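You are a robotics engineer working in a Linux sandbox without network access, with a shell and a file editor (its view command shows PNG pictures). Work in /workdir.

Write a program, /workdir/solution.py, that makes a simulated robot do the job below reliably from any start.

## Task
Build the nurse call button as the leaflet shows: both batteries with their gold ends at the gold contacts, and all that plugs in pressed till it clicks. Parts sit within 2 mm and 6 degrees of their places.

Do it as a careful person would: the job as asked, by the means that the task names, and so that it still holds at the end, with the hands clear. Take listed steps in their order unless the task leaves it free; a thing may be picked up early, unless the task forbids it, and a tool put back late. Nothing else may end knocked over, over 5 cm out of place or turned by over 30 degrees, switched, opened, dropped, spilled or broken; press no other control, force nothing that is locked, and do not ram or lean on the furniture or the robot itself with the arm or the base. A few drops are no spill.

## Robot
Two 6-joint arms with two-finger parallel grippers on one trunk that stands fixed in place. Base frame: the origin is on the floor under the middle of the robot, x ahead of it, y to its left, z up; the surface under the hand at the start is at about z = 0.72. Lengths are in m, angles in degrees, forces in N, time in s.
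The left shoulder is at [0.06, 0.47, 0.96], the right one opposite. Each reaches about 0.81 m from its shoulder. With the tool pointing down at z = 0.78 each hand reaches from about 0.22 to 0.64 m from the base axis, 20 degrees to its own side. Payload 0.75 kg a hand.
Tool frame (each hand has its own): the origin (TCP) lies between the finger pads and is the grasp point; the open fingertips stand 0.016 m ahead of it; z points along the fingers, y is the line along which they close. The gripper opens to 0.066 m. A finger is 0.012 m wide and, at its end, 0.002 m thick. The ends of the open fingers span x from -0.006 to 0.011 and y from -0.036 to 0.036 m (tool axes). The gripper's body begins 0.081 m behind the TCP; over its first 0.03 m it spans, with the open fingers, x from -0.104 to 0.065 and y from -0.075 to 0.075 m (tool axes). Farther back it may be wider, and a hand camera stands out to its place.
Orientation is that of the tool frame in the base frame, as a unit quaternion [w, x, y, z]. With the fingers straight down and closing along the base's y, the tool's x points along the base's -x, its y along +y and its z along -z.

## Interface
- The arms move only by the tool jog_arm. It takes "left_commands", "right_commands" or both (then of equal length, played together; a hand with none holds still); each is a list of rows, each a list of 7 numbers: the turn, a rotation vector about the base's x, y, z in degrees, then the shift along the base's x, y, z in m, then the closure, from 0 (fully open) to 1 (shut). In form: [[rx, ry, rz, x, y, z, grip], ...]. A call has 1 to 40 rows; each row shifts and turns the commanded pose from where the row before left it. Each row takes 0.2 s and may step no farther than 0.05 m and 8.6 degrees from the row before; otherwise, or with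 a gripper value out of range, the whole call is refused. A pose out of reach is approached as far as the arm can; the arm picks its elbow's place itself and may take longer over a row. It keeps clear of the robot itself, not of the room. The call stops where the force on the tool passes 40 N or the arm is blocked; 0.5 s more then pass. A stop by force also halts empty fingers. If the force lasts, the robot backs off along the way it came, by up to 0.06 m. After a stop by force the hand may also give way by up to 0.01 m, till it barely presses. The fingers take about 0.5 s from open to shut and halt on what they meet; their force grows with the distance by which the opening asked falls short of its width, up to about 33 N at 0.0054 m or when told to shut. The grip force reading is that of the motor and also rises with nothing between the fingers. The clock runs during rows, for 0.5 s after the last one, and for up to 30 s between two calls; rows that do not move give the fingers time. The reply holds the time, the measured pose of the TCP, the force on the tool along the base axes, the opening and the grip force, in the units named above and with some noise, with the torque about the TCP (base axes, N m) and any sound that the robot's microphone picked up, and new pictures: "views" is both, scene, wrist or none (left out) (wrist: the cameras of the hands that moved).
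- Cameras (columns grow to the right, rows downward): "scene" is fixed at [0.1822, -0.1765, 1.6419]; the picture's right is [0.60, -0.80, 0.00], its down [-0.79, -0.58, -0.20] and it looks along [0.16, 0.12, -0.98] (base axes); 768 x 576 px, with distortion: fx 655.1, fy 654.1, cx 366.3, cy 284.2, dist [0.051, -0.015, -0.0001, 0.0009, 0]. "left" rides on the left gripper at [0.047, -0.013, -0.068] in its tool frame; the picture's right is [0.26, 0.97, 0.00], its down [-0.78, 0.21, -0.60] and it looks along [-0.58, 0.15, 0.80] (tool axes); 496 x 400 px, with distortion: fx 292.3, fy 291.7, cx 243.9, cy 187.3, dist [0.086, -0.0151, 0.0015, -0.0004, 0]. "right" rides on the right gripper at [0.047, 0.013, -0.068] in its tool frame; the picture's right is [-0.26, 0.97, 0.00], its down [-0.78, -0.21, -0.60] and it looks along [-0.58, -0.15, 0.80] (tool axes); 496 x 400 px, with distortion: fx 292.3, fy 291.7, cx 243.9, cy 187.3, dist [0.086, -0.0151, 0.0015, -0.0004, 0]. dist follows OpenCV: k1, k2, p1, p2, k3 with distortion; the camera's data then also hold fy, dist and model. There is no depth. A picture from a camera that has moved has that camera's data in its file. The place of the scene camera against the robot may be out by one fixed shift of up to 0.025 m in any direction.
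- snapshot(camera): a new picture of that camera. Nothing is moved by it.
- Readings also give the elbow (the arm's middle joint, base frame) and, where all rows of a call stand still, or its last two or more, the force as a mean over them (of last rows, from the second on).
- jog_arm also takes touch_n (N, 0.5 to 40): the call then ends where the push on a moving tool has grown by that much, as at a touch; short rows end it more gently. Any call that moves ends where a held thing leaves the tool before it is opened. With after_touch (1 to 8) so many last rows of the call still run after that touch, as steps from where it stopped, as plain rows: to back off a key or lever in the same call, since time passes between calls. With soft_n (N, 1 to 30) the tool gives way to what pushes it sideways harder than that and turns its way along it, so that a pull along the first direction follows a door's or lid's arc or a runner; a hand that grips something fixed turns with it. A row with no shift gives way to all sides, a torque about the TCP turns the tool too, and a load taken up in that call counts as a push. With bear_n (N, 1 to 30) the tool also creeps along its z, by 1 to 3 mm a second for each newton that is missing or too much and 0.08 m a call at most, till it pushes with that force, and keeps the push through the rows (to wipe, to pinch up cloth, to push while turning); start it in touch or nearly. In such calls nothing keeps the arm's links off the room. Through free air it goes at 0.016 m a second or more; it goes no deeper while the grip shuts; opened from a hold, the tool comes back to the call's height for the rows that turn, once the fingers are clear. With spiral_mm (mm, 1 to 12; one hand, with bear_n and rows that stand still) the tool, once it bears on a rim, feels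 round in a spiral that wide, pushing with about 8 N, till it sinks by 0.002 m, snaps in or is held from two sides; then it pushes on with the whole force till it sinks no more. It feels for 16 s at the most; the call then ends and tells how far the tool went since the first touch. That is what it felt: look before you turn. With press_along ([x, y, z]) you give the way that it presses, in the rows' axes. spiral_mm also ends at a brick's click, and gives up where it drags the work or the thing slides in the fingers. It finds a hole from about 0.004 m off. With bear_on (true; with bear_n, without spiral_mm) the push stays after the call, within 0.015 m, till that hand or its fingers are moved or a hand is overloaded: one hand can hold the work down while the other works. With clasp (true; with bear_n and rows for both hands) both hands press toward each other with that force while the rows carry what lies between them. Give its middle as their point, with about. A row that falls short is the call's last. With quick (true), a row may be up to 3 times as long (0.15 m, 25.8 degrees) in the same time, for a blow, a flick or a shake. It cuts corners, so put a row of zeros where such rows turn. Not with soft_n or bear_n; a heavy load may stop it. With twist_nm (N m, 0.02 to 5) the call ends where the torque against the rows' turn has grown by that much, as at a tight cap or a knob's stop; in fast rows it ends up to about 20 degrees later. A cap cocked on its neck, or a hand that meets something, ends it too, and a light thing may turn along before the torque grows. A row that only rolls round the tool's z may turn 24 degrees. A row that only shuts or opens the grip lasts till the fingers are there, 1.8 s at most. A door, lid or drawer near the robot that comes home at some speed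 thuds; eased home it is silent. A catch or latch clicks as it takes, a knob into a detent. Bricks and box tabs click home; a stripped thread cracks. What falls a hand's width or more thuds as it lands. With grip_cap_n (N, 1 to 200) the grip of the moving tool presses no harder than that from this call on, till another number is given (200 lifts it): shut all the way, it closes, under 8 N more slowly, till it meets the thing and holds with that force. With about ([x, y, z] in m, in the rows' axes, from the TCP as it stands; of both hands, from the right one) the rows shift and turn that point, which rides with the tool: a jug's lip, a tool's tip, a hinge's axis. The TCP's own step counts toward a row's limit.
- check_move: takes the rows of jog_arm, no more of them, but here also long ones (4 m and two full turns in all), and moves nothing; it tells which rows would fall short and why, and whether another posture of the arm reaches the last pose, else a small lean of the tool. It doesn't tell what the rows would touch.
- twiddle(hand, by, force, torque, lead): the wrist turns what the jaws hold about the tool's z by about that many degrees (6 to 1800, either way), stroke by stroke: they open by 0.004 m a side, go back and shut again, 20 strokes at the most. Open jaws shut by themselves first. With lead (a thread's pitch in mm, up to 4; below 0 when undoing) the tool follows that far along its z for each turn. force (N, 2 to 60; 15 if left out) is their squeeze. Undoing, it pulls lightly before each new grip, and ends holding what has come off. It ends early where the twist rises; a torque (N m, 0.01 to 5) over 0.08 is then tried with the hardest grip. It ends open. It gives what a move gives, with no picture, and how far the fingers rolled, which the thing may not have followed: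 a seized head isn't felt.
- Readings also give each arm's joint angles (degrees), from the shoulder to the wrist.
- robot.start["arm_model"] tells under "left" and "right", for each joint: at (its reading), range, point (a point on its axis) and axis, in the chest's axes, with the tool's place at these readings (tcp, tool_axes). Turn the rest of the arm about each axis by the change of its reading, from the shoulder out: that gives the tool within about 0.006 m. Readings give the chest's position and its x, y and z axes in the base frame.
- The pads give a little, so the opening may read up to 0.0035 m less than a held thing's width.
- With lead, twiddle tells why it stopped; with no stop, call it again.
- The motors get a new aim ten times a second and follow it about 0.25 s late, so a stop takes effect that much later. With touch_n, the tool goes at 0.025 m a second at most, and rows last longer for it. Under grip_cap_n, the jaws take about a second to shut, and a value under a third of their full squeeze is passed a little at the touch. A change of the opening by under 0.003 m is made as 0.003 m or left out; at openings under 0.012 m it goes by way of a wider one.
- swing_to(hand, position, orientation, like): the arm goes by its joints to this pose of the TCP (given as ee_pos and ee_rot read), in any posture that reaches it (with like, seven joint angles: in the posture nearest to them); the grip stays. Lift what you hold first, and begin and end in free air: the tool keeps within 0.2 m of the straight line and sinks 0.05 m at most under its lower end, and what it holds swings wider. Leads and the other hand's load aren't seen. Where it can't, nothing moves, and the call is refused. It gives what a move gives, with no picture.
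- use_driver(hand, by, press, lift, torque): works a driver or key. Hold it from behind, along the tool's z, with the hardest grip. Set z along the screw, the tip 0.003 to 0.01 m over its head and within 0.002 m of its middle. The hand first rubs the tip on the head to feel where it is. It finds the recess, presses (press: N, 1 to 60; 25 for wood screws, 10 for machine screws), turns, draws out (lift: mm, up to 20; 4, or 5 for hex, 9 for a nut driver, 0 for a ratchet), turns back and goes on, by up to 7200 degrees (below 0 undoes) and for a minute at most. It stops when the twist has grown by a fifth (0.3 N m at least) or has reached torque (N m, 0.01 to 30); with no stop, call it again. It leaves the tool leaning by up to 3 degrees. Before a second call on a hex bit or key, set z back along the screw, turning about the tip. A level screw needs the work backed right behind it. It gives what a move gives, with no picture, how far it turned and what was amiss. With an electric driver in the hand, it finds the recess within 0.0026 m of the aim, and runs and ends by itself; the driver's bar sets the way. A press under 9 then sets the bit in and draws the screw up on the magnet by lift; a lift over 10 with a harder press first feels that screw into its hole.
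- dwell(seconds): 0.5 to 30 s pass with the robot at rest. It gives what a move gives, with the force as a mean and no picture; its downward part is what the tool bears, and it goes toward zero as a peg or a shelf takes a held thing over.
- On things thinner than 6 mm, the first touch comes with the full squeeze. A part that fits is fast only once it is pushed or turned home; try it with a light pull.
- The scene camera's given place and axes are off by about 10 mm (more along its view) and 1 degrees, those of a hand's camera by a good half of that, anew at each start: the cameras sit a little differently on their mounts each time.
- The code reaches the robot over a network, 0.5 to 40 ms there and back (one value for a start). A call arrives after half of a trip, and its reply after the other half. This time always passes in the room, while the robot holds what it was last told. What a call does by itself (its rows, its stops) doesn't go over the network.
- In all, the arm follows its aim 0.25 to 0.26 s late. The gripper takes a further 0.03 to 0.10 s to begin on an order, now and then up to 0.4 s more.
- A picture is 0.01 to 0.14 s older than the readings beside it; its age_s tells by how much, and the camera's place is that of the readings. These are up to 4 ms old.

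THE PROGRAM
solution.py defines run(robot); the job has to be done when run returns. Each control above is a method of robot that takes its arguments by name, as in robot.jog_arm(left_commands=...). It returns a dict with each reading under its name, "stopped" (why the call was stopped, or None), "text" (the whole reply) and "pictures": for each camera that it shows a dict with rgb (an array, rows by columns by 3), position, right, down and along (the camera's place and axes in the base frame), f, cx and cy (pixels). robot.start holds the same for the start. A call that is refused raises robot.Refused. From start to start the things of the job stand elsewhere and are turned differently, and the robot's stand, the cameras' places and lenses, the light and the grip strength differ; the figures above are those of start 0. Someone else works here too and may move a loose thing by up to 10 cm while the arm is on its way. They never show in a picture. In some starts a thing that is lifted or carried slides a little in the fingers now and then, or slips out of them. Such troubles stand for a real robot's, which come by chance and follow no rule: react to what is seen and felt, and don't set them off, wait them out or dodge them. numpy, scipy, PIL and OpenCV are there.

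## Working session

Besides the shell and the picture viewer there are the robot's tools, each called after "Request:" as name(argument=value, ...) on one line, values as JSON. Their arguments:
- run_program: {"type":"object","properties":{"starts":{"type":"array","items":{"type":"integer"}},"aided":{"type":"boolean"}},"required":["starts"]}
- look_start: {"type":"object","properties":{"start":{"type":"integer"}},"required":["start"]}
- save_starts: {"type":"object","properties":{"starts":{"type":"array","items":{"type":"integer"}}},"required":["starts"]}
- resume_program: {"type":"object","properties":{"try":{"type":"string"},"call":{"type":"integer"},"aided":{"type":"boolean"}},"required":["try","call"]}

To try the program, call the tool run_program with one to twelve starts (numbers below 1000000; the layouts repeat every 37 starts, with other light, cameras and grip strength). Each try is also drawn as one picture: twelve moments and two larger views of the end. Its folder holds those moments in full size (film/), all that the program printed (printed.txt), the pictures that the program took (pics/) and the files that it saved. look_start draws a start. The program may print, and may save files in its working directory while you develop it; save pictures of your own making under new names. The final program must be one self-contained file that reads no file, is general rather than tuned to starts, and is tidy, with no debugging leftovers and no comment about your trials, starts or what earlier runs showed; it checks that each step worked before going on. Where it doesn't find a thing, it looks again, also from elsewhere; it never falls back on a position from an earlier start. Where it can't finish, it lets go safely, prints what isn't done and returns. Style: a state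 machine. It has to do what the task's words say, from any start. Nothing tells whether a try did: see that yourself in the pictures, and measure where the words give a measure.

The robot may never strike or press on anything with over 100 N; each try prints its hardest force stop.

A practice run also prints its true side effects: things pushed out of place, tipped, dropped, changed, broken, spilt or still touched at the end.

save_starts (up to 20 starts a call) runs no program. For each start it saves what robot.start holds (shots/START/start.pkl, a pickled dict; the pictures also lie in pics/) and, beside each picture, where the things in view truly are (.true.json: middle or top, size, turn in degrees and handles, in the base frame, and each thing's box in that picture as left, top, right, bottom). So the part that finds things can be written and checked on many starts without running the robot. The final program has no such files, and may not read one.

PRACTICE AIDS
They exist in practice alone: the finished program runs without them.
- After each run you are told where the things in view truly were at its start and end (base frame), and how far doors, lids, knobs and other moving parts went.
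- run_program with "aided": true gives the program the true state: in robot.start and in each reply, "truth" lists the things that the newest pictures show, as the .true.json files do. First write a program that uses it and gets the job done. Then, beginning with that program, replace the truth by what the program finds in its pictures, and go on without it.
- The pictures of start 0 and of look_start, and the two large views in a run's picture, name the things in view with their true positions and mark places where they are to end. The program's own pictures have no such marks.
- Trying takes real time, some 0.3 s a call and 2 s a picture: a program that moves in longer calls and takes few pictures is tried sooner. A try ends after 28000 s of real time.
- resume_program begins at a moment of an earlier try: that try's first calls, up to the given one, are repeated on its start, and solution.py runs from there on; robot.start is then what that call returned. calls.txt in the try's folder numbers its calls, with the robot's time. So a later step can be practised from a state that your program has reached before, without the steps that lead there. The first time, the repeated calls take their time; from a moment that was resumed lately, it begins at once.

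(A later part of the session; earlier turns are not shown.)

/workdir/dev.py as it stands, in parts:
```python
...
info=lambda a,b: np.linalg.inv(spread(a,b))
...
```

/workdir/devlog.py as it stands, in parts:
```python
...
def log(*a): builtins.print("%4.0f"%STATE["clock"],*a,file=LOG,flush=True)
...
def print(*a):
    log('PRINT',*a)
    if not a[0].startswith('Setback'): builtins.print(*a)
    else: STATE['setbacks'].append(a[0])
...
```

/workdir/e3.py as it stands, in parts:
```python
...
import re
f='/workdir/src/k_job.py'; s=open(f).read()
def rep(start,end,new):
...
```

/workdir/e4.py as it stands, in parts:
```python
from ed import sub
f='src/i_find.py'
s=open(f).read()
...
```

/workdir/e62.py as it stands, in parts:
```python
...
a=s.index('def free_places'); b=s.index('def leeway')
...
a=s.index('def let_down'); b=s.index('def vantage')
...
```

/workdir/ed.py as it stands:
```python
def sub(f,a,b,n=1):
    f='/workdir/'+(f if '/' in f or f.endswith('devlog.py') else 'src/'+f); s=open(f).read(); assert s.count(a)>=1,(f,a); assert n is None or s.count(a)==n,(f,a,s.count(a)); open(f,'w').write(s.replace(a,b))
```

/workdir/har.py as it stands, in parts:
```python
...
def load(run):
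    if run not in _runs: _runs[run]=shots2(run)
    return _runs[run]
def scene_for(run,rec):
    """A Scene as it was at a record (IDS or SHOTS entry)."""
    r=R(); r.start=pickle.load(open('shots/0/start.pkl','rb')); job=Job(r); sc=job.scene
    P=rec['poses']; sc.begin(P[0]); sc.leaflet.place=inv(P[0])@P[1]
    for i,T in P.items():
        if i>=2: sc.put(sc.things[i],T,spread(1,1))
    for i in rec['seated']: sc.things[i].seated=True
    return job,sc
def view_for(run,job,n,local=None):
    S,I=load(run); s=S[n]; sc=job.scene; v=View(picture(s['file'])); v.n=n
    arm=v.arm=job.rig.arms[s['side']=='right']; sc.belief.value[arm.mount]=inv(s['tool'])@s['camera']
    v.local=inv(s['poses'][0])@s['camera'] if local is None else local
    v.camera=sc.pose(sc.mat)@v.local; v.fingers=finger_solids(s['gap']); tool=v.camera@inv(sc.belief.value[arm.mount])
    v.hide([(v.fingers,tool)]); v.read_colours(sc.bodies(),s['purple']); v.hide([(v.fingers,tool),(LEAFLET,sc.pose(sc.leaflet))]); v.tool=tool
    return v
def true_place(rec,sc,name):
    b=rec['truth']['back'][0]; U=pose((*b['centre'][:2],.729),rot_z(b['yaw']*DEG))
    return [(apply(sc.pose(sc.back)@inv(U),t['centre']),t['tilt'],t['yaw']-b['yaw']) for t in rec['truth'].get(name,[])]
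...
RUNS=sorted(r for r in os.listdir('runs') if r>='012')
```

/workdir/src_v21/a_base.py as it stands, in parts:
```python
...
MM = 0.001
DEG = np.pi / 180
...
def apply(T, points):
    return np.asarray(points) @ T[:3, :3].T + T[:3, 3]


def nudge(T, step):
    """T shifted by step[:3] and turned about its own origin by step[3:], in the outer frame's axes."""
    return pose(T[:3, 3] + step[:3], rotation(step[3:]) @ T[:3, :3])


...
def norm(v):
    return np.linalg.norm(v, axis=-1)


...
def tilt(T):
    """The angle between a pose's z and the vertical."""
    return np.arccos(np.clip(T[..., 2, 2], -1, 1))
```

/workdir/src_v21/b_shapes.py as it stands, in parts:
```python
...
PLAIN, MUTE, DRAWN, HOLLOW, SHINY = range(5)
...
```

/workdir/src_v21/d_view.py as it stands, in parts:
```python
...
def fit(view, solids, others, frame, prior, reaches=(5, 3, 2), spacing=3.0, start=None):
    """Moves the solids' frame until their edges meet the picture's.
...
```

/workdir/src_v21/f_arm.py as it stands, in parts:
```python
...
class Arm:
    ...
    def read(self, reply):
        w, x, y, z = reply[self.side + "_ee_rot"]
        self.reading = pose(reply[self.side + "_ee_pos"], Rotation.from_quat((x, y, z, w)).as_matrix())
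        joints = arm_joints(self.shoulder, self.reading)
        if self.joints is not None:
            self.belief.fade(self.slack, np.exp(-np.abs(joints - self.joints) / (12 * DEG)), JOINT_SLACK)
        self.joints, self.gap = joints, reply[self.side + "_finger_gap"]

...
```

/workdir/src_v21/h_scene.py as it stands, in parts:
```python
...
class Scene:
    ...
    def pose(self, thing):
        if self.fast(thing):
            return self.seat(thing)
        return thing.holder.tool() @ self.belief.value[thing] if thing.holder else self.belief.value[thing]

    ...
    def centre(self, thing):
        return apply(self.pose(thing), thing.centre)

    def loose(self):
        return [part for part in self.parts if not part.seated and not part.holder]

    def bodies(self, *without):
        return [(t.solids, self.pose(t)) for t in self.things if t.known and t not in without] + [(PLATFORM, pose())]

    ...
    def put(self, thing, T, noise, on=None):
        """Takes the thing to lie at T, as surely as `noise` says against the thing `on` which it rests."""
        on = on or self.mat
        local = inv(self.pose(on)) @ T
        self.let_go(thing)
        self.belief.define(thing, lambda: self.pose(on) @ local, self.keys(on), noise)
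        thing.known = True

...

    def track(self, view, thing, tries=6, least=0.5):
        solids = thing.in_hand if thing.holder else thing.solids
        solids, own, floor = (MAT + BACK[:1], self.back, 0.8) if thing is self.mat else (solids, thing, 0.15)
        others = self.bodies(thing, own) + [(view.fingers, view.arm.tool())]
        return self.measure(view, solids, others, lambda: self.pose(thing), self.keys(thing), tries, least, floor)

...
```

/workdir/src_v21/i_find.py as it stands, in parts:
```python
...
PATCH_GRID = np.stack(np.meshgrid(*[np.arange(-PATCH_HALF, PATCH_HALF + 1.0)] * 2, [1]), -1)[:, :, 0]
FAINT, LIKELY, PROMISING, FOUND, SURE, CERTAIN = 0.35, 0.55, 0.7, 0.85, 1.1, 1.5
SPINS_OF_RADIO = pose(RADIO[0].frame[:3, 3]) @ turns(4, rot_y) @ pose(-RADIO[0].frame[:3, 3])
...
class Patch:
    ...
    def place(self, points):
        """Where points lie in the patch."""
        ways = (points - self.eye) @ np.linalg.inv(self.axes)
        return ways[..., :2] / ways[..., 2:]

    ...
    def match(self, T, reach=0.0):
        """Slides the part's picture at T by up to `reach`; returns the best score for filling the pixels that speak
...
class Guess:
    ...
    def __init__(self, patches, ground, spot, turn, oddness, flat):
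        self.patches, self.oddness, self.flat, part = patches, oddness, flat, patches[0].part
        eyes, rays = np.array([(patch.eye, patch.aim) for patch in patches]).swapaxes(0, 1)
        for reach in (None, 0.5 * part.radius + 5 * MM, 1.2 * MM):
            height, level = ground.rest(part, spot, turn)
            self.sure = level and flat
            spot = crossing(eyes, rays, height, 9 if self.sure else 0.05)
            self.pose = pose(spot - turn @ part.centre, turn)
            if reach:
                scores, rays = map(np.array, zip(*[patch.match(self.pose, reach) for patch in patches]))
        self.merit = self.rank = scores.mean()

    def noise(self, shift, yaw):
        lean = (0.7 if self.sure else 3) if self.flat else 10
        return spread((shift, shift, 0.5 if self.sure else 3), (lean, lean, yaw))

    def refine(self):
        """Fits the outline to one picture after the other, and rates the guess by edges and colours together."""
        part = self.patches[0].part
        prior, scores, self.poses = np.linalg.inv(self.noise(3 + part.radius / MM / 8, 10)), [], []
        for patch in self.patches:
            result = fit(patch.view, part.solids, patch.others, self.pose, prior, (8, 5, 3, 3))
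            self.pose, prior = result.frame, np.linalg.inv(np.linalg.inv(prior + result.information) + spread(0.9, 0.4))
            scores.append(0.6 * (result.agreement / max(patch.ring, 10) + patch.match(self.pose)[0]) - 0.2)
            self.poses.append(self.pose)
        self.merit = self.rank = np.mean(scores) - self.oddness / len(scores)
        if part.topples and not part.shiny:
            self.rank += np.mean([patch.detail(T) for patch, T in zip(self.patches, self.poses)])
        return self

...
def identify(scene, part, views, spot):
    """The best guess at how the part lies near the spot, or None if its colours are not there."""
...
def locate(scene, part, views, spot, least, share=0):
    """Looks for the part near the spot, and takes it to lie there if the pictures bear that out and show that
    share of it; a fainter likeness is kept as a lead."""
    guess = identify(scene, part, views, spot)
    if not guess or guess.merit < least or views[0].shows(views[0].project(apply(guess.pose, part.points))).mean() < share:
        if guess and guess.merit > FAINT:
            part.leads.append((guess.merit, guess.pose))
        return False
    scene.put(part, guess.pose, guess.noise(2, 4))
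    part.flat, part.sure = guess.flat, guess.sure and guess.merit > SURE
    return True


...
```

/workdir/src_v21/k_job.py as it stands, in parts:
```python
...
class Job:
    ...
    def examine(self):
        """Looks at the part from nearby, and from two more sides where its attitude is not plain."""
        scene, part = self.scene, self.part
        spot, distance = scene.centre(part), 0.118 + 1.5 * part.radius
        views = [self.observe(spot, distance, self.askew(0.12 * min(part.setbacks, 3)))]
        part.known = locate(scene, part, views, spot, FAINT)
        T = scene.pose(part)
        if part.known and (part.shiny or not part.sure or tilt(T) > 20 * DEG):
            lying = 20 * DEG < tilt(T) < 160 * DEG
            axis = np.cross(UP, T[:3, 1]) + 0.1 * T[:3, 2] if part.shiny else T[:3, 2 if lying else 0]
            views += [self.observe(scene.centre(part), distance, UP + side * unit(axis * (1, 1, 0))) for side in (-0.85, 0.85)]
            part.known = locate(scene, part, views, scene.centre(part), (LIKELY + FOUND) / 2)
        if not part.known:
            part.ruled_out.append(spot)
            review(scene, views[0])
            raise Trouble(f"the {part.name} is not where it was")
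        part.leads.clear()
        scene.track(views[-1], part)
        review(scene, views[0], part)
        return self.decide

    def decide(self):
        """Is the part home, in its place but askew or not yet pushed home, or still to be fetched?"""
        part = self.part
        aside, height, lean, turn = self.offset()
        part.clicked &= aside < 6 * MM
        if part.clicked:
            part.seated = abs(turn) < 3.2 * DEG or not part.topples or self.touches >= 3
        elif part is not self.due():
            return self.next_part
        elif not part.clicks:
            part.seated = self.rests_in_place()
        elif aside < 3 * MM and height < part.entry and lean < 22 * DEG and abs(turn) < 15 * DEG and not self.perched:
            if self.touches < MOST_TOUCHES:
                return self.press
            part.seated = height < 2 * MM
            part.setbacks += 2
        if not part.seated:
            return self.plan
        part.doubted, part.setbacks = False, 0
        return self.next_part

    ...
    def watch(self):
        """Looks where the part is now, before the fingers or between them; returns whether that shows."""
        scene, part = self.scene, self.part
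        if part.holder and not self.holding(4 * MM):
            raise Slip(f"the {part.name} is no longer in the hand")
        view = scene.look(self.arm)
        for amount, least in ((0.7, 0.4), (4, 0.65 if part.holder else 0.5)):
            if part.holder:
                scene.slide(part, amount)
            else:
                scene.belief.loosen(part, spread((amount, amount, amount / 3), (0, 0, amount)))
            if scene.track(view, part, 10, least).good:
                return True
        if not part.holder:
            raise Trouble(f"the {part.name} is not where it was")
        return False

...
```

```bash
cd /workdir && export OMP_NUM_THREADS=1 OPENBLAS_NUM_THREADS=1; sed -n 60,110p src/b_shapes.py; cat > t56.py <<'E'
from har import *
import sys,re,copy
def glare(solids):
    out=[copy.copy(s) for s in solids]
    for s in out:
        if s.style==PLAIN: s.style=SHINY
    return out
for run in [r for r in RUNS if r[:3] in sys.argv[1:]]:
    try: S,I=load(run)
    except Exception as e: continue
    st=None; last=None
    for l in open(f'runs/{run}/log.txt'):
        m=re.match(r'\s*\d+ (-|==) (\w+) ',l)
        if m: st=m[2]
        m=re.match(r'\s*\d+\s+v(\d+) (.*?) (ok|BAD) (\d+)/(\d+)',l)
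        if m: last=m
        if st=='pick' and 'not where it was' in l:
            n=int(last[1]); job,sc=scene_for(run,S[n]); v=view_for(run,job,n); i=S[n]['fits'][-1][0]; p=sc.things[i]; T=sc.pose(p)
            d=min([norm((q[0]-sc.centre(p))[:2]) for q in true_place(S[n],sc,p.name)] or [9])/MM
            tr=min(true_place(S[n],sc,p.name),key=lambda q:norm(q[0]-sc.centre(p)))
            o=[]
            for off in [(0,0,0),(.03,0,0),(0,.03,0),(-.03,0,0),(0,-.03,0),(.008,0,0),(0,.008,0)]:
                F=pose(off)@T; best=None
                for k in range(6):
                    r=fit(v,glare(p.solids),sc.bodies(p)+[(v.fingers,v.tool)],F,info((1.2,1.2,.7),(1,1,2)),(5,3,2),start=nudge(F,np.r_[np.random.normal(0,1.2*MM,2),0,0,0,0]*(k>0)))
                    if best is None or r.merit>best.merit: best=r
                o.append('%d/%d'%(best.found,best.expected))
            print(run,n,p.name,last[4]+'/'+last[5],'d %.0f tilt %.0f/%s'%(d,tilt(T)/DEG,tr[1]),o,flush=True)
E
timeout 560 python t56.py 035 036 037 038 039 041 043
```

```text
def wedge(colour, corners, style=PLAIN):
    low, high = corners.min(0), corners.max(0)
    return Solid(BOX, colour, (low + high) / 2, high - low, style, corners=(2 * corners - low - high) / (high - low))


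def outline(solid, eye, spacing):
    """Points and tangents, in the solid's unit coordinates, on the edges and limbs that `eye` may see."""
    eye = apply(inv(solid.frame), eye) / solid.half
    front = solid.normals @ eye > solid.levels
    points, tangents = [np.zeros((0, 3))], [np.zeros((0, 3))]

    def steps(length):
        n = int(np.clip(length / spacing, 1, 60))
        return (np.arange(n)[:, None] + 0.5) / n

    def add_line(start, way):
        length = norm(way * solid.half)
        if length > 1.2 * MM:
            points.append(start + steps(length) * way)
            tangents.append(np.broadcast_to(way, points[-1].shape))

    if solid.kind == BOX:
        broad = solid.normals @ unit(eye * solid.half) > 0.4
        for a, b, f, g in EDGES:
            if broad[f] or broad[g] if solid.style == SHINY else front[f] != front[g]:
                add_line(solid.corners[a], solid.corners[b] - solid.corners[a])
        return np.vstack(points), np.vstack(tangents)
    angle = 2 * np.pi * steps(max(2 * np.pi * solid.half[0], 10 * spacing))
    ring, rim = np.c_[np.cos(angle), np.sin(angle), 0 * angle], np.c_[-np.sin(angle), np.cos(angle), 0 * angle]
    if solid.kind == BALL:
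        far = norm(eye)
        side = unit(np.cross(eye, np.eye(3)[np.argmin(np.abs(eye))]))
        plane = np.array([side, np.cross(eye / far, side), eye / far])
        return ring @ plane * np.sqrt(1 - far ** -2) + eye / far ** 2, rim @ plane
    for end, seen in zip((-1, 1), front):
        keep = ((ring @ eye > 1) != seen) != (solid.style == HOLLOW)
        points.append(ring[keep] + end * UP)
        tangents.append(rim[keep])
    far = norm(eye[:2])
    if far > 1 and solid.style != HOLLOW:
        for a in np.arctan2(eye[1], eye[0]) + np.array([-1, 1]) * np.arccos(1 / far):
            add_line(np.array([np.cos(a), np.sin(a), -1]), 2 * UP)
    return np.vstack(points), np.vstack(tangents)


def cast(bodies, eye, rays):
    """For each unit ray from `eye`: how far the first solid is, its paint and its body's number.

    A body is a list of solids with a pose.
    """
036_start1 79 switch 21/50 d 1 tilt 0/0 ['49/50', '3/50', '0/50', '6/51', '10/51', '18/50', '14/50']
036_start32 112 switch 21/50 d 0 tilt 1/0 ['49/50', '0/51', '0/51', '9/50', '11/50', '14/50', '14/50']
036_start32 116 switch 21/50 d 1 tilt 1/0 ['47/50', '0/51', '0/51', '9/50', '3/50', '14/50', '10/50']
036_start32 118 switch 21/50 d 0 tilt 0/0 ['49/50', '0/52', '0/51', '9/50', '3/50', '14/50', '14/50']
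041_start28 66 switch 29/67 d 1 tilt 0/0 ['66/66', '7/66', '0/70', '0/0', '14/68', '22/55', '17/66']
041_start36 61 radio 12/48 d 53 tilt 1/0 ['0/48', '14/48', '0/48', '0/44', '0/44', '10/48', '1/48']
043_start41 65 battery 5/118 d 171 tilt 0/9 ['5/120', '17/114', '5/75', '0/86', '16/116', '3/115', '5/105']
043_start43 52 switch 0/50 d 84 tilt 0/0 ['2/50', '3/51', '5/51', '0/50', '9/50', '6/50', '1/50']
043_start45 50 switch 14/49 d 1 tilt 1/0 ['49/49', '7/49', '5/47', '4/47', '11/49', '29/49', '19/49']
043_start45 52 switch 16/49 d 0 tilt 0/0 ['49/49', '6/49', '3/47', '2/47', '11/49', '29/49', '22/49']
043_start45 56 switch 18/49 d 3 tilt 0/0 ['49/49', '7/49', '2/51', '1/47', '10/49', '28/49', '21/49']
043_start45 58 switch 18/50 d 1 tilt 1/0 ['50/50', '6/50', '7/51', '5/51', '8/50', '17/50', '20/50']
043_start45 64 switch 12/50 d 1 tilt 0/0 ['50/50', '1/48', '9/49', '0/51', '15/51', '17/50', '13/50']
043_start45 66 switch 12/49 d 0 tilt 0/0 ['49/49', '0/50', '8/49', '0/47', '12/51', '19/49', '15/49']
043_start45 68 switch 14/49 d 1 tilt 1/0 ['49/49', '7/49', '0/47', '2/47', '10/49', '30/49', '14/49']
043_start45 70 switch 12/49 d 0 tilt 1/0 ['49/49', '0/49', '7/49', '0/47', '13/51', '15/49', '19/49']
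043_start45 75 switch 13/29 d 1 tilt 0/0 ['61/61', '0/0', '3/64', '0/36', '12/64', '34/61', '19/61']
043_start52 104 battery 0/109 d 61 tilt 0/124 ['9/109', '13/106', '0/80', '0/109', '15/105', '6/109', '8/108']
043_start64 46 lamp 20/61 d 135 tilt 80/86 ['31/58', '18/55', '5/52', '11/56', '0/0', '17/56', '20/55']
043_start64 113 battery 0/102 d 78 tilt 1/145 ['11/101', '23/108', '23/85', '7/63', '22/111', '14/118', '10/99']
```

```bash
cd /workdir && cat > e70.py <<'E'
from ed import sub
sub('src/b_shapes.py','''def outline(solid, eye, spacing):''','''def in_glare(solids):
    """The same solids where a highlight has washed out their colours."""
    washed = [copy.copy(solid) for solid in solids]
    for solid in washed:
        solid.style = SHINY if solid.style == PLAIN else solid.style
    return washed


def outline(solid, eye, spacing):''')
sub('src/h_scene.py','''    def track(self, view, thing, tries=6, least=0.5):
        solids = thing.in_hand if thing.holder else thing.solids
''','''    def track(self, view, thing, tries=6, least=0.5, glare=False):
        solids = thing.in_hand if thing.holder else thing.solids
        solids = in_glare(solids) if glare else solids
''')
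sub('src/k_job.py','''        for amount, least in ((0.7, 0.4), (4, 0.65 if part.holder else 0.5)):
''','''        for amount, least, glare in ((0.7, 0.6, False), (0, 0.85, True), (0, 0.4, False), (4, 0.65 if part.holder else 0.5, False)):
''')
sub('src/k_job.py','''scene.track(view, part, 10, least).good''','''scene.track(view, part, 10, least, glare).good''')
sub('src/k_job.py','''scene.centre(part), (LIKELY + FOUND) / 2)''','''scene.centre(part), CONFIRMED)''')
sub('src/i_find.py','''FAINT, LIKELY, PROMISING, FOUND, SURE, CERTAIN = 0.35, 0.55, 0.7, 0.85, 1.1, 1.5''','''FAINT, LIKELY, CONFIRMED, PROMISING, FOUND, SURE, CERTAIN = 0.35, 0.55, 0.6, 0.7, 0.85, 1.1, 1.5''')
sub('src/i_find.py','''    scene.put(part, guess.pose, guess.noise(2, 4))
    part.flat, part.sure = guess.flat, guess.sure and guess.merit > SURE
    return True
''','''    if len(views) > 1 and guess.merit < SURE:
        guess = max([guess, *rivals(scene, views, guess)], key=lambda option: option.merit)
    scene.put(guess.part, guess.pose, guess.noise(2, 4))
    guess.part.flat, guess.part.sure = guess.flat, guess.sure and guess.merit > SURE
    return guess.part is part


def rivals(scene, views, guess):
    """The guesses that it is another small part which lies in the very same place."""
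    guess.part.known = False
    others = [identify(scene, part, views, guess.centre()) for part in scene.loose() if part.topples and part is not guess.part]
    return [other for other in others if other and norm(other.centre() - guess.centre()) < 8 * MM]
''')
sub('src/i_find.py','''        self.patches, self.oddness, self.flat, part = patches, oddness, flat, patches[0].part
''','''        self.patches, self.oddness, self.flat = patches, oddness, flat
        self.part = part = patches[0].part
''')
sub('src/i_find.py','''    def noise(self, shift, yaw):''','''    def centre(self):
        return apply(self.pose, self.part.centre)

    def noise(self, shift, yaw):''')
sub('src/i_find.py','''        part = self.patches[0].part
        prior''','''        part = self.part
        prior''')
E
python e70.py; cat src/a_base.py src/e_belief.py; cat src/j_plan.py
```

```text
import copy
import functools
import itertools

import cv2
import numpy as np
from scipy.spatial.transform import Rotation

MM = 0.001
DEG = np.pi / 180
UP = np.array([0.0, 0.0, 1.0])


# ---------------------------------------------------------------- poses (4 x 4 matrices)

def pose(place=(0, 0, 0), turn=None):
    T = np.eye(4)
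    T[:3, 3] = place
    if turn is not None:
        T[:3, :3] = turn
    return T


def rotation(vector):
    return cv2.Rodrigues(np.asarray(vector, float))[0]


def rot_x(angle):
    return rotation((angle, 0, 0))


def rot_y(angle):
    return rotation((0, angle, 0))


def rot_z(angle):
    return rotation((0, 0, angle))


def rotvec(R):
    return Rotation.from_matrix(R[:3, :3]).as_rotvec()


def inv(T):
    return pose(-T[:3, :3].T @ T[:3, 3], T[:3, :3].T)


def apply(T, points):
    return np.asarray(points) @ T[:3, :3].T + T[:3, 3]


def nudge(T, step):
    """T shifted by step[:3] and turned about its own origin by step[3:], in the outer frame's axes."""
    return pose(T[:3, 3] + step[:3], rotation(step[3:]) @ T[:3, :3])


def raised(T, height):
    return pose(T[:3, 3] + UP * height, T[:3, :3])


def gap(A, B):
    """The step that nudges B onto A."""
    return np.r_[A[:3, 3] - B[:3, 3], rotvec(A[:3, :3] @ B[:3, :3].T)]


def norm(v):
    return np.linalg.norm(v, axis=-1)


def unit(v):
    return v / np.maximum(np.linalg.norm(v, axis=-1, keepdims=True), 1e-12)


def tilt(T):
    """The angle between a pose's z and the vertical."""
    return np.arccos(np.clip(T[..., 2, 2], -1, 1))


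# ---------------------------------------------------------------- what is known, and how well

def moved(value, step):
    return nudge(value, step) if value.ndim == 2 else value + step


class Belief:
    """An extended Kalman filter over poses and joint errors, six numbers to a key."""

    def __init__(self):
        self.value, self.slot, self.cov = {}, {}, np.zeros((0, 0))

    def linearise(self, function, keys):
        """The pose that `function` gives now, and how it depends on the keys."""
        base, H = function(), np.zeros((6, len(self.cov)))
        for key in keys:
            kept = self.value[key]
            for i, step in enumerate(1e-5 * np.eye(6)):
                self.value[key] = moved(kept, step)
                H[:, self.slot[key].start + i] = gap(function(), base) / 1e-5
            self.value[key] = kept
        return base, H

    def define(self, key, function, keys, noise):
        """Makes `key` what `function` gives from `keys`, with new errors of covariance `noise`."""
        if key not in self.slot:
            self.slot[key] = slice(len(self.cov), len(self.cov) + 6)
            self.cov = np.pad(self.cov, (0, 6))
        self.value[key], H = self.linearise(function, keys)
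        slot, cross = self.slot[key], H @ self.cov
        self.cov[slot], self.cov[:, slot] = cross, cross.T
        self.cov[slot, slot] = cross @ H.T + noise

    def loosen(self, key, noise):
        self.cov[self.slot[key], self.slot[key]] += noise

    def fade(self, key, keep, sigma):
        """Lets an error that comes and goes forget all but the share `keep` of itself."""
        slot = self.slot[key]
        self.value[key] = self.value[key] * keep
        self.cov[slot] *= keep[:, None]
        self.cov[:, slot] *= keep
        self.loosen(key, np.diag((1 - keep ** 2) * sigma ** 2))

    def doubt(self, H, step, prior):
        """Widens the covariance along the errors that would explain a surprising measured `step`."""
        errors = self.cov @ H.T @ prior @ step
        self.cov += np.outer(errors, errors)

    def update(self, H, information, pull, floor):
        """Takes in a measurement in information form, trusted no better than the covariance `floor`."""
        soften = np.linalg.inv(np.eye(6) + information @ floor)
        information, pull = soften @ information, soften @ pull
        cross = self.cov @ H.T
        gain = cross @ np.linalg.inv(np.eye(6) + information @ H @ cross)
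        step = gain @ pull
        self.cov -= gain @ information @ cross.T
        self.cov = (self.cov + self.cov.T) / 2
        for key, slot in self.slot.items():
            self.value[key] = moved(self.value[key], step[slot])


# ---------------------------------------------------------------- choosing poses and ways

BODY_POINTS, BODY_CORNERS = skin(HAND_BODY, 14 * MM), np.insert(skin(HAND_BODY[:3], 1), 3, 1, 1)
BOUND_POINTS, BOUND_CORNERS = skin(HAND_BOUNDS, 20 * MM), skin(HAND_BOUNDS, 1)
LOOK_TURNS = np.array([pose(turn=rot_z(yaw * DEG) @ rot_y(pitch * DEG) @ rot_x(roll * DEG) @ DOWN)
                       for yaw in range(0, 360, 15) for pitch in range(-50, 51, 10) for roll in range(-24, 25, 12)])
HEADROOM = 0.038


@functools.lru_cache(maxsize=64)
def hand_points(opening_mm):
    """Points on the hand, and the room that each needs beyond itself."""
    fingers = finger_solids(opening_mm * MM)
    points = np.vstack([skin(fingers[::2], 3 * MM), skin(fingers[1::2], 10 * MM), BODY_POINTS])
    return points, 0.4 * MM + 0.05 * norm((points - FINGERTIP) * (1, 0.5, 1))


def on_platform(points, berth):
    return ((points[..., 0] < PLATFORM_FRONT + berth) & (points[..., 2] < PLATFORM_TOP + berth)).any(-1)


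def barred(arm, q):
    """Whether these joint readings would bring the hand too near the robot's own platform."""
    return on_platform(apply(arm_pose(arm.shoulder, q + sag(q)), BOUND_POINTS), arm.berth)


def lean(tools):
    return np.pi - tilt(tools)


def strain(arm, tools):
    """What it costs the arm to hold these tool poses; infinite where it can't."""
    costs, fine = np.full(tools.shape[:-2], np.inf), lean(tools) < 60 * DEG
    fine[fine] = (tools[fine][:, 2] @ BODY_CORNERS.T).min(1) > TABLE_HEIGHT + 0.012
    tools = tools[fine]
    q = arm.solve(tools)
    room = np.minimum(q - JOINT_LOW, JOINT_HIGH - q) / DEG
    cost = (np.clip(1 - room / (10, 6, 10, 50, 15, 15), 0, 1) ** 2 * (1, 4, 2, 2, 1, 1)).sum(1)
    slant = np.arccos(np.clip(-tools[:, 2, :3] @ arm.belief.value[arm.mount][:3, 2], -1, 1))
    cost += (lean(tools) / (35 * DEG)) ** 2 + (np.maximum(slant - 40 * DEG, 0) / (15 * DEG)) ** 2
    cost += (np.maximum(60 * DEG - q[:, 2], 0) / (14 * DEG)) ** 2 + 0.3 * (q[:, 5] / np.pi) ** 2
    corners = BOUND_CORNERS @ tools[:, :3, :3].swapaxes(1, 2) + tools[:, None, :3, 3]
    costs[fine] = np.where((room > 0).all(1) & ~on_platform(corners, -15 * MM), cost, np.inf)
    return costs


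def clearance(bodies, tool, opening, lifts=(0, 0.008, 0.02, 0.04)):
    """The room to spare for the hand at this pose and on its way down to it."""
    points, margin = hand_points(round(opening / MM))
    points = apply(tool, points)
    return (distances(bodies, np.vstack([points + UP * lift for lift in lifts])) - np.tile(margin, len(lifts))).min()


def cheapest(costs, extra, most, limit=np.inf):
    """The index with the least cost plus `extra(index)`, which is dear to reckon, and that sum."""
    best, least = None, limit
    for index in np.argsort(costs)[:most]:
        if costs[index] >= least:
            break
        total = costs[index] + extra(index)
        if total < least:
            best, least = index, total
    return best, least if best is not None else np.inf


def best_pose(arm, tools, opening, bodies, costs=0, most=24):
    """Which of these tool poses suits the arm best and leaves the hand room, and its cost."""
    def crowding(index):
        room = -np.inf if barred(arm, arm.solve(tools[index])) else clearance(bodies, tools[index], opening) / MM
        return np.inf if room < -2.5 else 3 * max(1 - room / 5, 0) ** 2 + 8 * max(-room, 0)

    costs = strain(arm, tools) + costs
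    fine = np.flatnonzero(costs < np.inf)
    if len(fine):
        points = hand_points(round(opening / MM))[0]
        tips = points[(points[:, 2] > 11 * MM)][::4] @ tools[fine, :3, :3].swapaxes(1, 2) + tools[fine, None, :3, 3]
        costs[fine[distances(bodies, tips.reshape(-1, 3), MM).reshape(len(fine), -1).min(1) < -0.3 * MM]] = np.inf
    return cheapest(costs, crowding, most)


def gaping(grip, slack):
    return min(grip.width + 2 * slack, WIDEST)


def widest(scene, part, grip, tool, slacks):
    """The opening with the first of these slacks (mm) round the part that leaves the hand at this pose room."""
    openings = [gaping(grip, slack * MM) for slack in slacks]
    rooms = [clearance(scene.obstacles(part), tool, opening) for opening in openings]
    return next(opening for opening, room in zip(openings, rooms) if room >= min(MM, max(rooms) - 0.3 * MM))


def aslant(part, tools):
    """What it costs to push a part home with these tool poses."""
    return (lean(tools) / (17 * DEG)) ** 2 * part.clicks


def free_places(scene, part, attitudes):
    """Poses in which the part, turned in one of these ways, lies on the work board clear of everything else."""
    ground = Ground(scene, part)
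    free = (np.abs(ground.height) < MM) & (FIELD_GRID[..., 1] < 0.06)
    room, grid = cv2.distanceTransform(free.astype(np.uint8), cv2.DIST_L2, 5) * CELL, apply(ground.frame, FIELD_GRID)
    score = np.minimum(room - 0.8 * part.radius, 0.03) - 0.05 * norm(grid - scene.seat(part)[:3, 3])
    score[room < 8 * MM + min(0.8 * part.radius, 0.028)] = -np.inf
    spots = []
    while score.max() > -np.inf and len(spots) < 14:
        spots.append(grid.reshape(-1, 3)[score.argmax()])
        score[norm(grid - spots[-1]) < 0.055] = -np.inf
    ways = [pose(-R @ part.centre - UP * ((part.points - part.centre) @ R[2]).min(), R) for R in attitudes]
    places = [pose(spot) @ way for spot in spots for way in ways]
    return np.array([T for T in places if room[ground.cells(apply(T, part.points[::5]))].min() > 4 * MM]).reshape(-1, 4, 4)


def rests(scene, part):
    """Poses in which the part may be set down, upright or on its way there, and what each costs."""
    angles = [angle for angle in (0, 90, 180) if angle * DEG < 45 * DEG + tilt(scene.pose(part)) * part.topples]
    places = free_places(scene, part, [R for _, choices in tilted_turns(angles, part.alike) for R in choices])
    return places, 2.0 * (tilt(places) > DEG)


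def leeway(rot, fees, shift=0):
    """Small moves of the tool, with what each costs: none, turns about its fingertips by these angles either way,
    and a shift along its x either way."""
    fees = {0: 0} | fees | {-angle: fee for angle, fee in fees.items()}
    moves = [(pose(FINGERTIP, rot(angle * DEG)) @ pose(-FINGERTIP), fee) for angle, fee in fees.items()]
    moves += [(pose((x, 0, 0)), 1.5) for x in (-shift, shift) if shift]
    return [np.array(column) for column in zip(*moves)]


class Reach:
    """What it costs each hold, an arm with a grip, to have a part at each of some places. Whether the hand has room
    there is dear to reckon: it counts as `untried` till it is checked."""

    def __init__(self, part, bodies, holds, places, slack, play=leeway(rot_x, {}), fee=None, untried=0):
        self.part, self.bodies, self.holds, self.places, self.slack = part, bodies, holds, places, slack
        self.play, self.fee, self.choice = play, fee or (lambda tools: 0), {}
        self.cost = np.zeros((len(holds), len(places))) + untried
        for row, (arm, grip) in zip(self.cost, holds):
            tools, fees = self.options(grip, places)
            row += (strain(arm, tools) + fees).min((1, 2))

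    def options(self, grip, places):
        tools = places[:, None, None] @ ((self.part.alike @ grip.tool)[:, None] @ self.play[0])
        return tools, self.play[1] + self.fee(tools) + np.zeros(tools.shape[:3])

    def check(self, hold, place):
        """Puts the true cost in; returns whether that was there already."""
        if (hold, place) in self.choice:
            return True
        arm, grip = self.holds[hold]
        tools, fees = self.options(grip, self.places[[place]])
        index, self.cost[hold, place] = best_pose(arm, tools.reshape(-1, 4, 4), gaping(grip, self.slack), self.bodies, fees.ravel(), 12)
        spin, play = divmod(index or 0, len(self.play[0]))
        self.choice[hold, place] = self.part.alike[spin], self.play[0][play]
        return False


class Plan:
    """The cheapest way to bring a part to its place. A hand takes it as it lies, or has it already as `held`; as
    often as need be it is set down at a rest and taken anew, for a `detour` each time. Going straight to the place
    costs `doubt`, and `luck` shuffles the choice after a setback."""

    def __init__(self, scene, part, luck, detour, doubt, held=None):
        lent = [grip for other in scene.parts if other.seated and other.host is part for grip in other.lends]
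        self.holds = holds = list(itertools.product(scene.rig.arms, part.grips + lent)) + ([held] if held else [])
        reach = functools.partial(Reach, part, scene.obstacles(part), holds)
        self.fees, self.detour, self.doubt = [grip.cost for _, grip in holds] + luck(len(holds)), detour, doubt
        rolls = {angle: (angle / 3.8) ** 2 for angle in part.rolls if not part.clicked}
        spins = luck((len(part.alike), 1))
        self.first = reach(scene.pose(part)[None], 3.5 * MM, leeway(rot_x, rolls, 3 * MM), lambda tools: spins)
        if held:
            self.first.cost[:], self.first.cost[-1], self.first.choice[len(holds) - 1, 0] = np.inf, -self.fees[-1], None
        tips = [rot(sign * angle * DEG) for angle in (4, 8) for sign in (-1, 1) for rot in (rot_x, rot_y)] * (len(rolls) * part.topples > 0)
        seats = scene.seat(part) @ np.array([pose(turn=R) for R in [np.eye(3)] + tips])
        self.last = reach(seats, 3 * MM, fee=lambda tools: aslant(part, tools))
        self.tipped = (tilt(inv(scene.seat(part)) @ seats) / (3 * DEG)) ** 2
        self.cost, self.steps = self.search(0)
        if self.cost > detour + 3 and not part.clicked:
            places, self.resting = rests(scene, part)
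            drops = {12: 1, 24: 3.5} if part.topples and tilt(scene.pose(part)) > 10 * DEG else {}
            if len(places):
                self.leave = reach(pose(3 * MM * UP) @ places, 1.5 * MM, leeway(rot_y, drops), untried=0.5)
                self.take = reach(places, 3.5 * MM, untried=1)
                self.take.cost[len(holds) - bool(held):] = np.inf
                self.cost, self.steps = min((self.cost, self.steps), self.search(3), key=lambda plan: plan[0])

    def search(self, relays):
        """The cost and steps of the best way with so many rests at most, checked step by step till all hold."""
        for _ in range(1500):
            ends, onward = [self.last.cost + self.tipped], []
            for _ in range(relays):
                onward.append(self.take.cost + (self.fees + ends[-1].min(1))[:, None])
                ends.append(self.leave.cost + onward[-1].min(0) + self.resting + self.detour)
            totals = self.first.cost[:, 0] + self.fees + [end.min(1) for end in ends]
            totals[0] += self.doubt
            count, hold = np.unravel_index(totals.argmin(), totals.shape)
            if totals[count, hold] == np.inf:
                break
            steps = [(self.first, hold, 0)]
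            for k in range(count, 0, -1):
                rest = ends[k][hold].argmin()
                steps.append((self.leave, hold, rest))
                hold = onward[k - 1][:, rest].argmin()
                steps.append((self.take, hold, rest))
            steps.append((self.last, hold, ends[0][hold].argmin()))
            if all([table.check(hold, place) for table, hold, place in steps]):
                return totals.min(), steps
        return np.inf, None

    def step(self, index):
        """A step's arm and grip, the pose that the part has there, and how the tool is turned from the grip."""
        table, hold, place = self.steps[index]
        spin, play = table.choice[hold, place]
        return *self.holds[hold], table.places[place] @ spin, play


def let_down(scene, arm, part, opening):
    """A free place for the held part: upright if the hand can do that, else as the upright hand has it."""
    hold = scene.belief.value[part]
    places = free_places(scene, part, [spin @ R for R in (np.eye(3), DOWN @ hold[:3, :3]) for spin in turns(24)[:, :3, :3]])
    drops = np.maximum(scene.pose(scene.mat)[2, 3] + 2 * MM - places[:, 2] @ inv(hold) @ np.r_[FINGERTIP, 1], 0)
    places[:, 2, 3] += drops
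    costs = 4.0 * (tilt(places) > DEG) + drops / MM
    index, _ = best_pose(arm, places @ inv(hold), opening, scene.obstacles(part), costs, 200)
    return None if index is None else places[index]


def vantage(scene, arms, spot, distance, direction=UP):
    """An arm and a pose for its tool from which its camera sees the spot, from about that distance and direction."""
    bodies, floor, options, costs = scene.obstacles(), scene.pose(scene.mat)[2, 3], [], []
    for arm in arms:
        mount = scene.belief.value[arm.mount]
        for aim, stretch in itertools.product((-0.25, 0), (1, 1.2, 1.5)):
            ray = mount[:3, :3] @ unit(np.array([0, aim, 1]))
            tools = LOOK_TURNS.copy()
            tools[:, :3, 3] = spot - tools[:, :3, :3] @ (mount[:3, 3] + ray * distance * stretch)
            askew = norm(tools[:, :3, :3] @ ray + unit(direction)) / 0.3
            cost = 0.4 * strain(arm, tools) + askew ** 2 + 4 * (stretch - 1) + 0.5 * norm(arm.solve(tools) - arm.joints)
            costs.append(np.where(tools[:, 2, 3] > floor + HEADROOM + 0.016, cost, np.inf))
            options += [(arm, tool) for tool in tools]

    def hindrance(index):
        arm, tool = options[index]
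        eye, points = apply(tool, scene.belief.value[arm.mount][:3, 3]), apply(tool, hand_points(round(WIDEST / MM))[0])
        if barred(arm, arm.solve(tool)) or points[:, 2].min() < floor + HEADROOM or distances(bodies, points).min() < 0.016:
            return np.inf
        return 6 * (cast(bodies, eye, unit(spot - eye)[None])[0][0] < norm(spot - eye) - 0.025)

    index, _ = cheapest(np.concatenate(costs), hindrance, 1500)
    if index is None:
        raise Trouble("no hand can look there")
    return options[index]


def parking(arm):
    return pose(arm.shoulder + (0.2, 0, -0.01), DOWN)


def between(a, b):
    """Joint readings from a to b that keep the wrist on a straight line and turn the hand evenly."""
    ends = [pose(apply(arm_pose(0, q), -HAND * UP) + HAND * UP) for q in (a, b)]
    count = int(max(norm(gap(*ends)) / 0.025, *np.abs(b - a) / (np.array([3.5, 3.5, 3.5, 6, 6, 7]) * DEG))) + 2
    path, straight = np.linspace(a, b, count), arm_joints(0, np.linspace(*ends, count))
    path[:, 4] = np.clip(path[:, 4] + (path - straight)[:, 1:3].sum(1), JOINT_LOW[4] - JOINT_SPARE[4], JOINT_HIGH[4] + JOINT_SPARE[4])
    path[:, :3] = straight[:, :3]
    return path


def route(scene, arm, goal):
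    """Joint readings that take the tool to `goal`: up, across at a height that clears everything, and down."""
    here, floor = arm.tool(), scene.pose(scene.mat)[2, 3]
    points = hand_points(round(arm.opening / MM))[0][::2]
    if arm.held:
        points = np.vstack([points, apply(scene.belief.value[arm.held], arm.held.points)])
    bodies = scene.obstacles(arm.held, *[part for part in scene.parts if part.seated and part.host is arm.held])
    lows = [apply(T, points)[:, 2].min() for T in (here, goal)]
    for height in max(floor + HEADROOM + 4 * MM, min(lows)) + np.array([0, 0.015, 0.03, 0.05, 0.08, 0.12, 0.16, 0.2]):
        ends = [raised(T, max(height - low, 0)) for T, low in zip((here, goal), lows)]
        across = between(*[arm.reach(T) for T in ends])
        swept = np.vstack([apply(arm.tool(q), points) for q in across])
        room = min(0.012, *(distances(bodies, apply(T, points)).min() - MM for T in ends))
        if (swept[:, 2].min() > floor + HEADROOM - 2 * MM and distances(bodies, swept).min() > max(room, 4 * MM)
                and not any(barred(arm, q) for q in across[1:-1])):
            down = [arm.reach(nudge(ends[1], gap(goal, ends[1]) * k / 4)) for k in range(5) if lows[1] < height]
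            return arm.line(ends[0], 0.015) + list(across) + down
    raise Trouble(f"there is no free way for the {arm.side} arm")


def go(scene, arm, goal):
    if not arm.anchored:
        clear = max(scene.pose(scene.mat)[2, 3] + 0.09 - arm.tool()[2, 3], 0)
        arm.rise(clear)
        arm.anchor(raised(arm.tool(), 0.01))
    arm.follow(route(scene, arm, goal))


def park(scene, arm):
    if norm(gap(parking(arm), arm.tool())[:3]) > 0.04:
        go(scene, arm, parking(arm))


def travel(scene, arm, goal):
    """Takes one arm's tool to `goal`, with the other arm out of the way."""
    for other in scene.rig.arms:
        if other is not arm:
            park(scene, other)
    go(scene, arm, goal)
```

```bash
cd /workdir && cat src/[a-y]_*.py > /tmp/tidy.py && cat > lint.py <<'E'
import ast,sys,collections,builtins
src=open(sys.argv[1]).read(); tree=ast.parse(src)
loads=collections.Counter(); attrs=collections.Counter(); stores=set(); astores=set()
for n in ast.walk(tree):
    if isinstance(n,ast.Name):
        if isinstance(n.ctx,ast.Load): loads[n.id]+=1
        else: stores.add(n.id)
    elif isinstance(n,ast.Attribute):
        if isinstance(n.ctx,ast.Load): attrs[n.attr]+=1
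        else: astores.add(n.attr)
    elif isinstance(n,(ast.FunctionDef,ast.ClassDef)): stores.add(n.name)
    elif isinstance(n,ast.arg): stores.add(n.arg)
    elif isinstance(n,ast.alias): stores.add((n.asname or n.name))
    elif isinstance(n,ast.ExceptHandler) and n.name: stores.add(n.name)
print('unused names',sorted(s for s in stores if not loads[s] and not attrs[s]))
print('unused attrs',sorted(s for s in astores if not attrs[s]))
print('undefined',sorted(s for s in loads if s not in stores and not hasattr(builtins,s)))
for f in ast.walk(tree):
    if isinstance(f,ast.FunctionDef):
        L={n.id for n in ast.walk(f) if isinstance(n,ast.Name) and isinstance(n.ctx,ast.Load)}
        S={n.id for n in ast.walk(f) if isinstance(n,ast.Name) and not isinstance(n.ctx,ast.Load)}|{a.arg for a in f.args.args}
        u=S-L-{'_','self'}
        if u: print('  local unused',f.name,u)
for lim in (120,130,140): print(lim,sum(len(l)>lim for l in src.split('\n')))
E
python lint.py /tmp/tidy.py; awk 'length>130 {print FILENAME":"FNR": "$0}' src/*.py; sed -n 110,180p src/b_shapes.py
```

```text
unused names ['_', '__init__']
unused attrs ['solid']
undefined []
  local unused __init__ {'row'}
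120 34
130 8
140 0
src/d_view.py:75:                 shift = cv2.blur((small[..., 1:] - usual) * weight[..., None], window) / (cv2.blur(weight, window) + 0.005)[..., None]
src/g_parts.py:90:     board = Thing("circuit board", BOARD, back, (-29, 0, 10), turns(1), board_grips, (6, 3), clicks=False, topples=False, rolls=(4,))
src/i_find.py:25:         score = 2 * cv2.boxFilter(flat, -1, tuple(inner), normalize=False) - cv2.boxFilter(flat, -1, tuple(inner + 16), normalize=False)
src/j_plan.py:153:         index, self.cost[hold, place] = best_pose(arm, tools.reshape(-1, 4, 4), gaping(grip, self.slack), self.bodies, fees.ravel(), 12)
src/j_plan.py:174:         tips = [rot(sign * angle * DEG) for angle in (4, 8) for sign in (-1, 1) for rot in (rot_x, rot_y)] * (len(rolls) * part.topples > 0)
src/j_plan.py:265:     path[:, 4] = np.clip(path[:, 4] + (path - straight)[:, 1:3].sum(1), JOINT_LOW[4] - JOINT_SPARE[4], JOINT_HIGH[4] + JOINT_SPARE[4])
src/k_job.py:277:             trail = self.push(self.over_place(0), depth, forces, lambda trail: spare and strayed(trail) or insertion_failed(trail))
src/k_job.py:397:         for amount, least, glare in ((0.7, 0.6, False), (0, 0.85, True), (0, 0.4, False), (4, 0.65 if part.holder else 0.5, False)):
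            add_line(np.array([np.cos(a), np.sin(a), -1]), 2 * UP)
    return np.vstack(points), np.vstack(tangents)


def cast(bodies, eye, rays):
    """For each unit ray from `eye`: how far the first solid is, its paint and its body's number.

    A body is a list of solids with a pose.
    """
    depth = np.full(len(rays), np.inf)
    paint, owner = np.full(len(rays), -1), np.full(len(rays), -1)
    for number, (solids, T) in enumerate(bodies):
        for solid in solids:
            frame = T @ solid.frame
            to_centre = frame[:3, 3] - eye
            near = np.flatnonzero(to_centre @ to_centre - (rays @ to_centre) ** 2 < solid.half @ solid.half)
            if solid.style == DRAWN or not len(near):
                continue
            o = -to_centre @ frame[:3, :3] / solid.half
            d = rays[near] @ frame[:3, :3] / solid.half + 1e-9
            slope = solid.normals @ d.T
            meet = (solid.levels - solid.normals @ o)[:, None] / slope
            enter, leave = np.where(slope < 0, meet, 0).max(0), np.where(slope > 0, meet, np.inf).min(0)
            if solid.kind != BOX:
                o, d = o[:solid.kind + 1], d[:, :solid.kind + 1]
                a, b = (d * d).sum(1), d @ o
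                root = np.sqrt(np.maximum(b * b - a * (o @ o - 1), 0))
                first, last = (-b - root) / a, (-b + root) / a
                if solid.style == HOLLOW:
                    leave = np.where((first < enter) & (last > leave), leave, 0)
                else:
                    enter, leave = np.maximum(enter, first), np.minimum(leave, last)
            hit = (enter < leave) & (enter < depth[near])
            depth[near[hit]], paint[near[hit]], owner[near[hit]] = enter[hit], solid.paint, number
    return depth, paint, owner


def distances(bodies, points, within=0.02):
    """How far each point is from the bodies, negative inside; exact up to `within`."""
    result = np.full(len(points), within)
    low, high = points.min(0) - within, points.max(0) + within
    for solids, T in bodies:
        for solid in solids:
            frame = T @ solid.frame
            extent = np.abs(frame[:3, :3]) @ solid.half
            if solid.style in (DRAWN, HOLLOW) or (frame[:3, 3] + extent < low).any() or (frame[:3, 3] - extent > high).any():
                continue
            p = np.abs((points - frame[:3, 3]) @ frame[:3, :3])
            if solid.kind == BALL:
                far = norm(p / solid.half)
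                result = np.minimum(result, (far - 1) * far / np.maximum(norm(p / solid.half ** 2), 1e-9))
                continue
            out = p - solid.half if solid.kind == BOX else np.c_[norm(p[:, :2]), p[:, 2]] - solid.half[1:]
            result = np.minimum(result, norm(np.maximum(out, 0)) + np.minimum(out.max(1), 0))
    return result


def skin(solids, spacing):
    """Points spread over the solids' surfaces."""
    points = []
    for solid in solids:
        if solid.style in (DRAWN, HOLLOW):
            continue
        grid = np.meshgrid(*[np.linspace(-1, 1, int(2 * half / spacing) + 2) for half in solid.half])
        p = np.stack(grid, -1).reshape(-1, 3)
        p = p[np.abs(p).max(1) == 1]
        if solid.kind == BOX:
            p = ((1 + p[:, None] * CUBE) / 2).prod(2) @ solid.corners
        else:
            bent = p[:, :solid.kind + 1]
            bent[:] = unit(bent) * np.abs(bent).max(1, keepdims=True)
```

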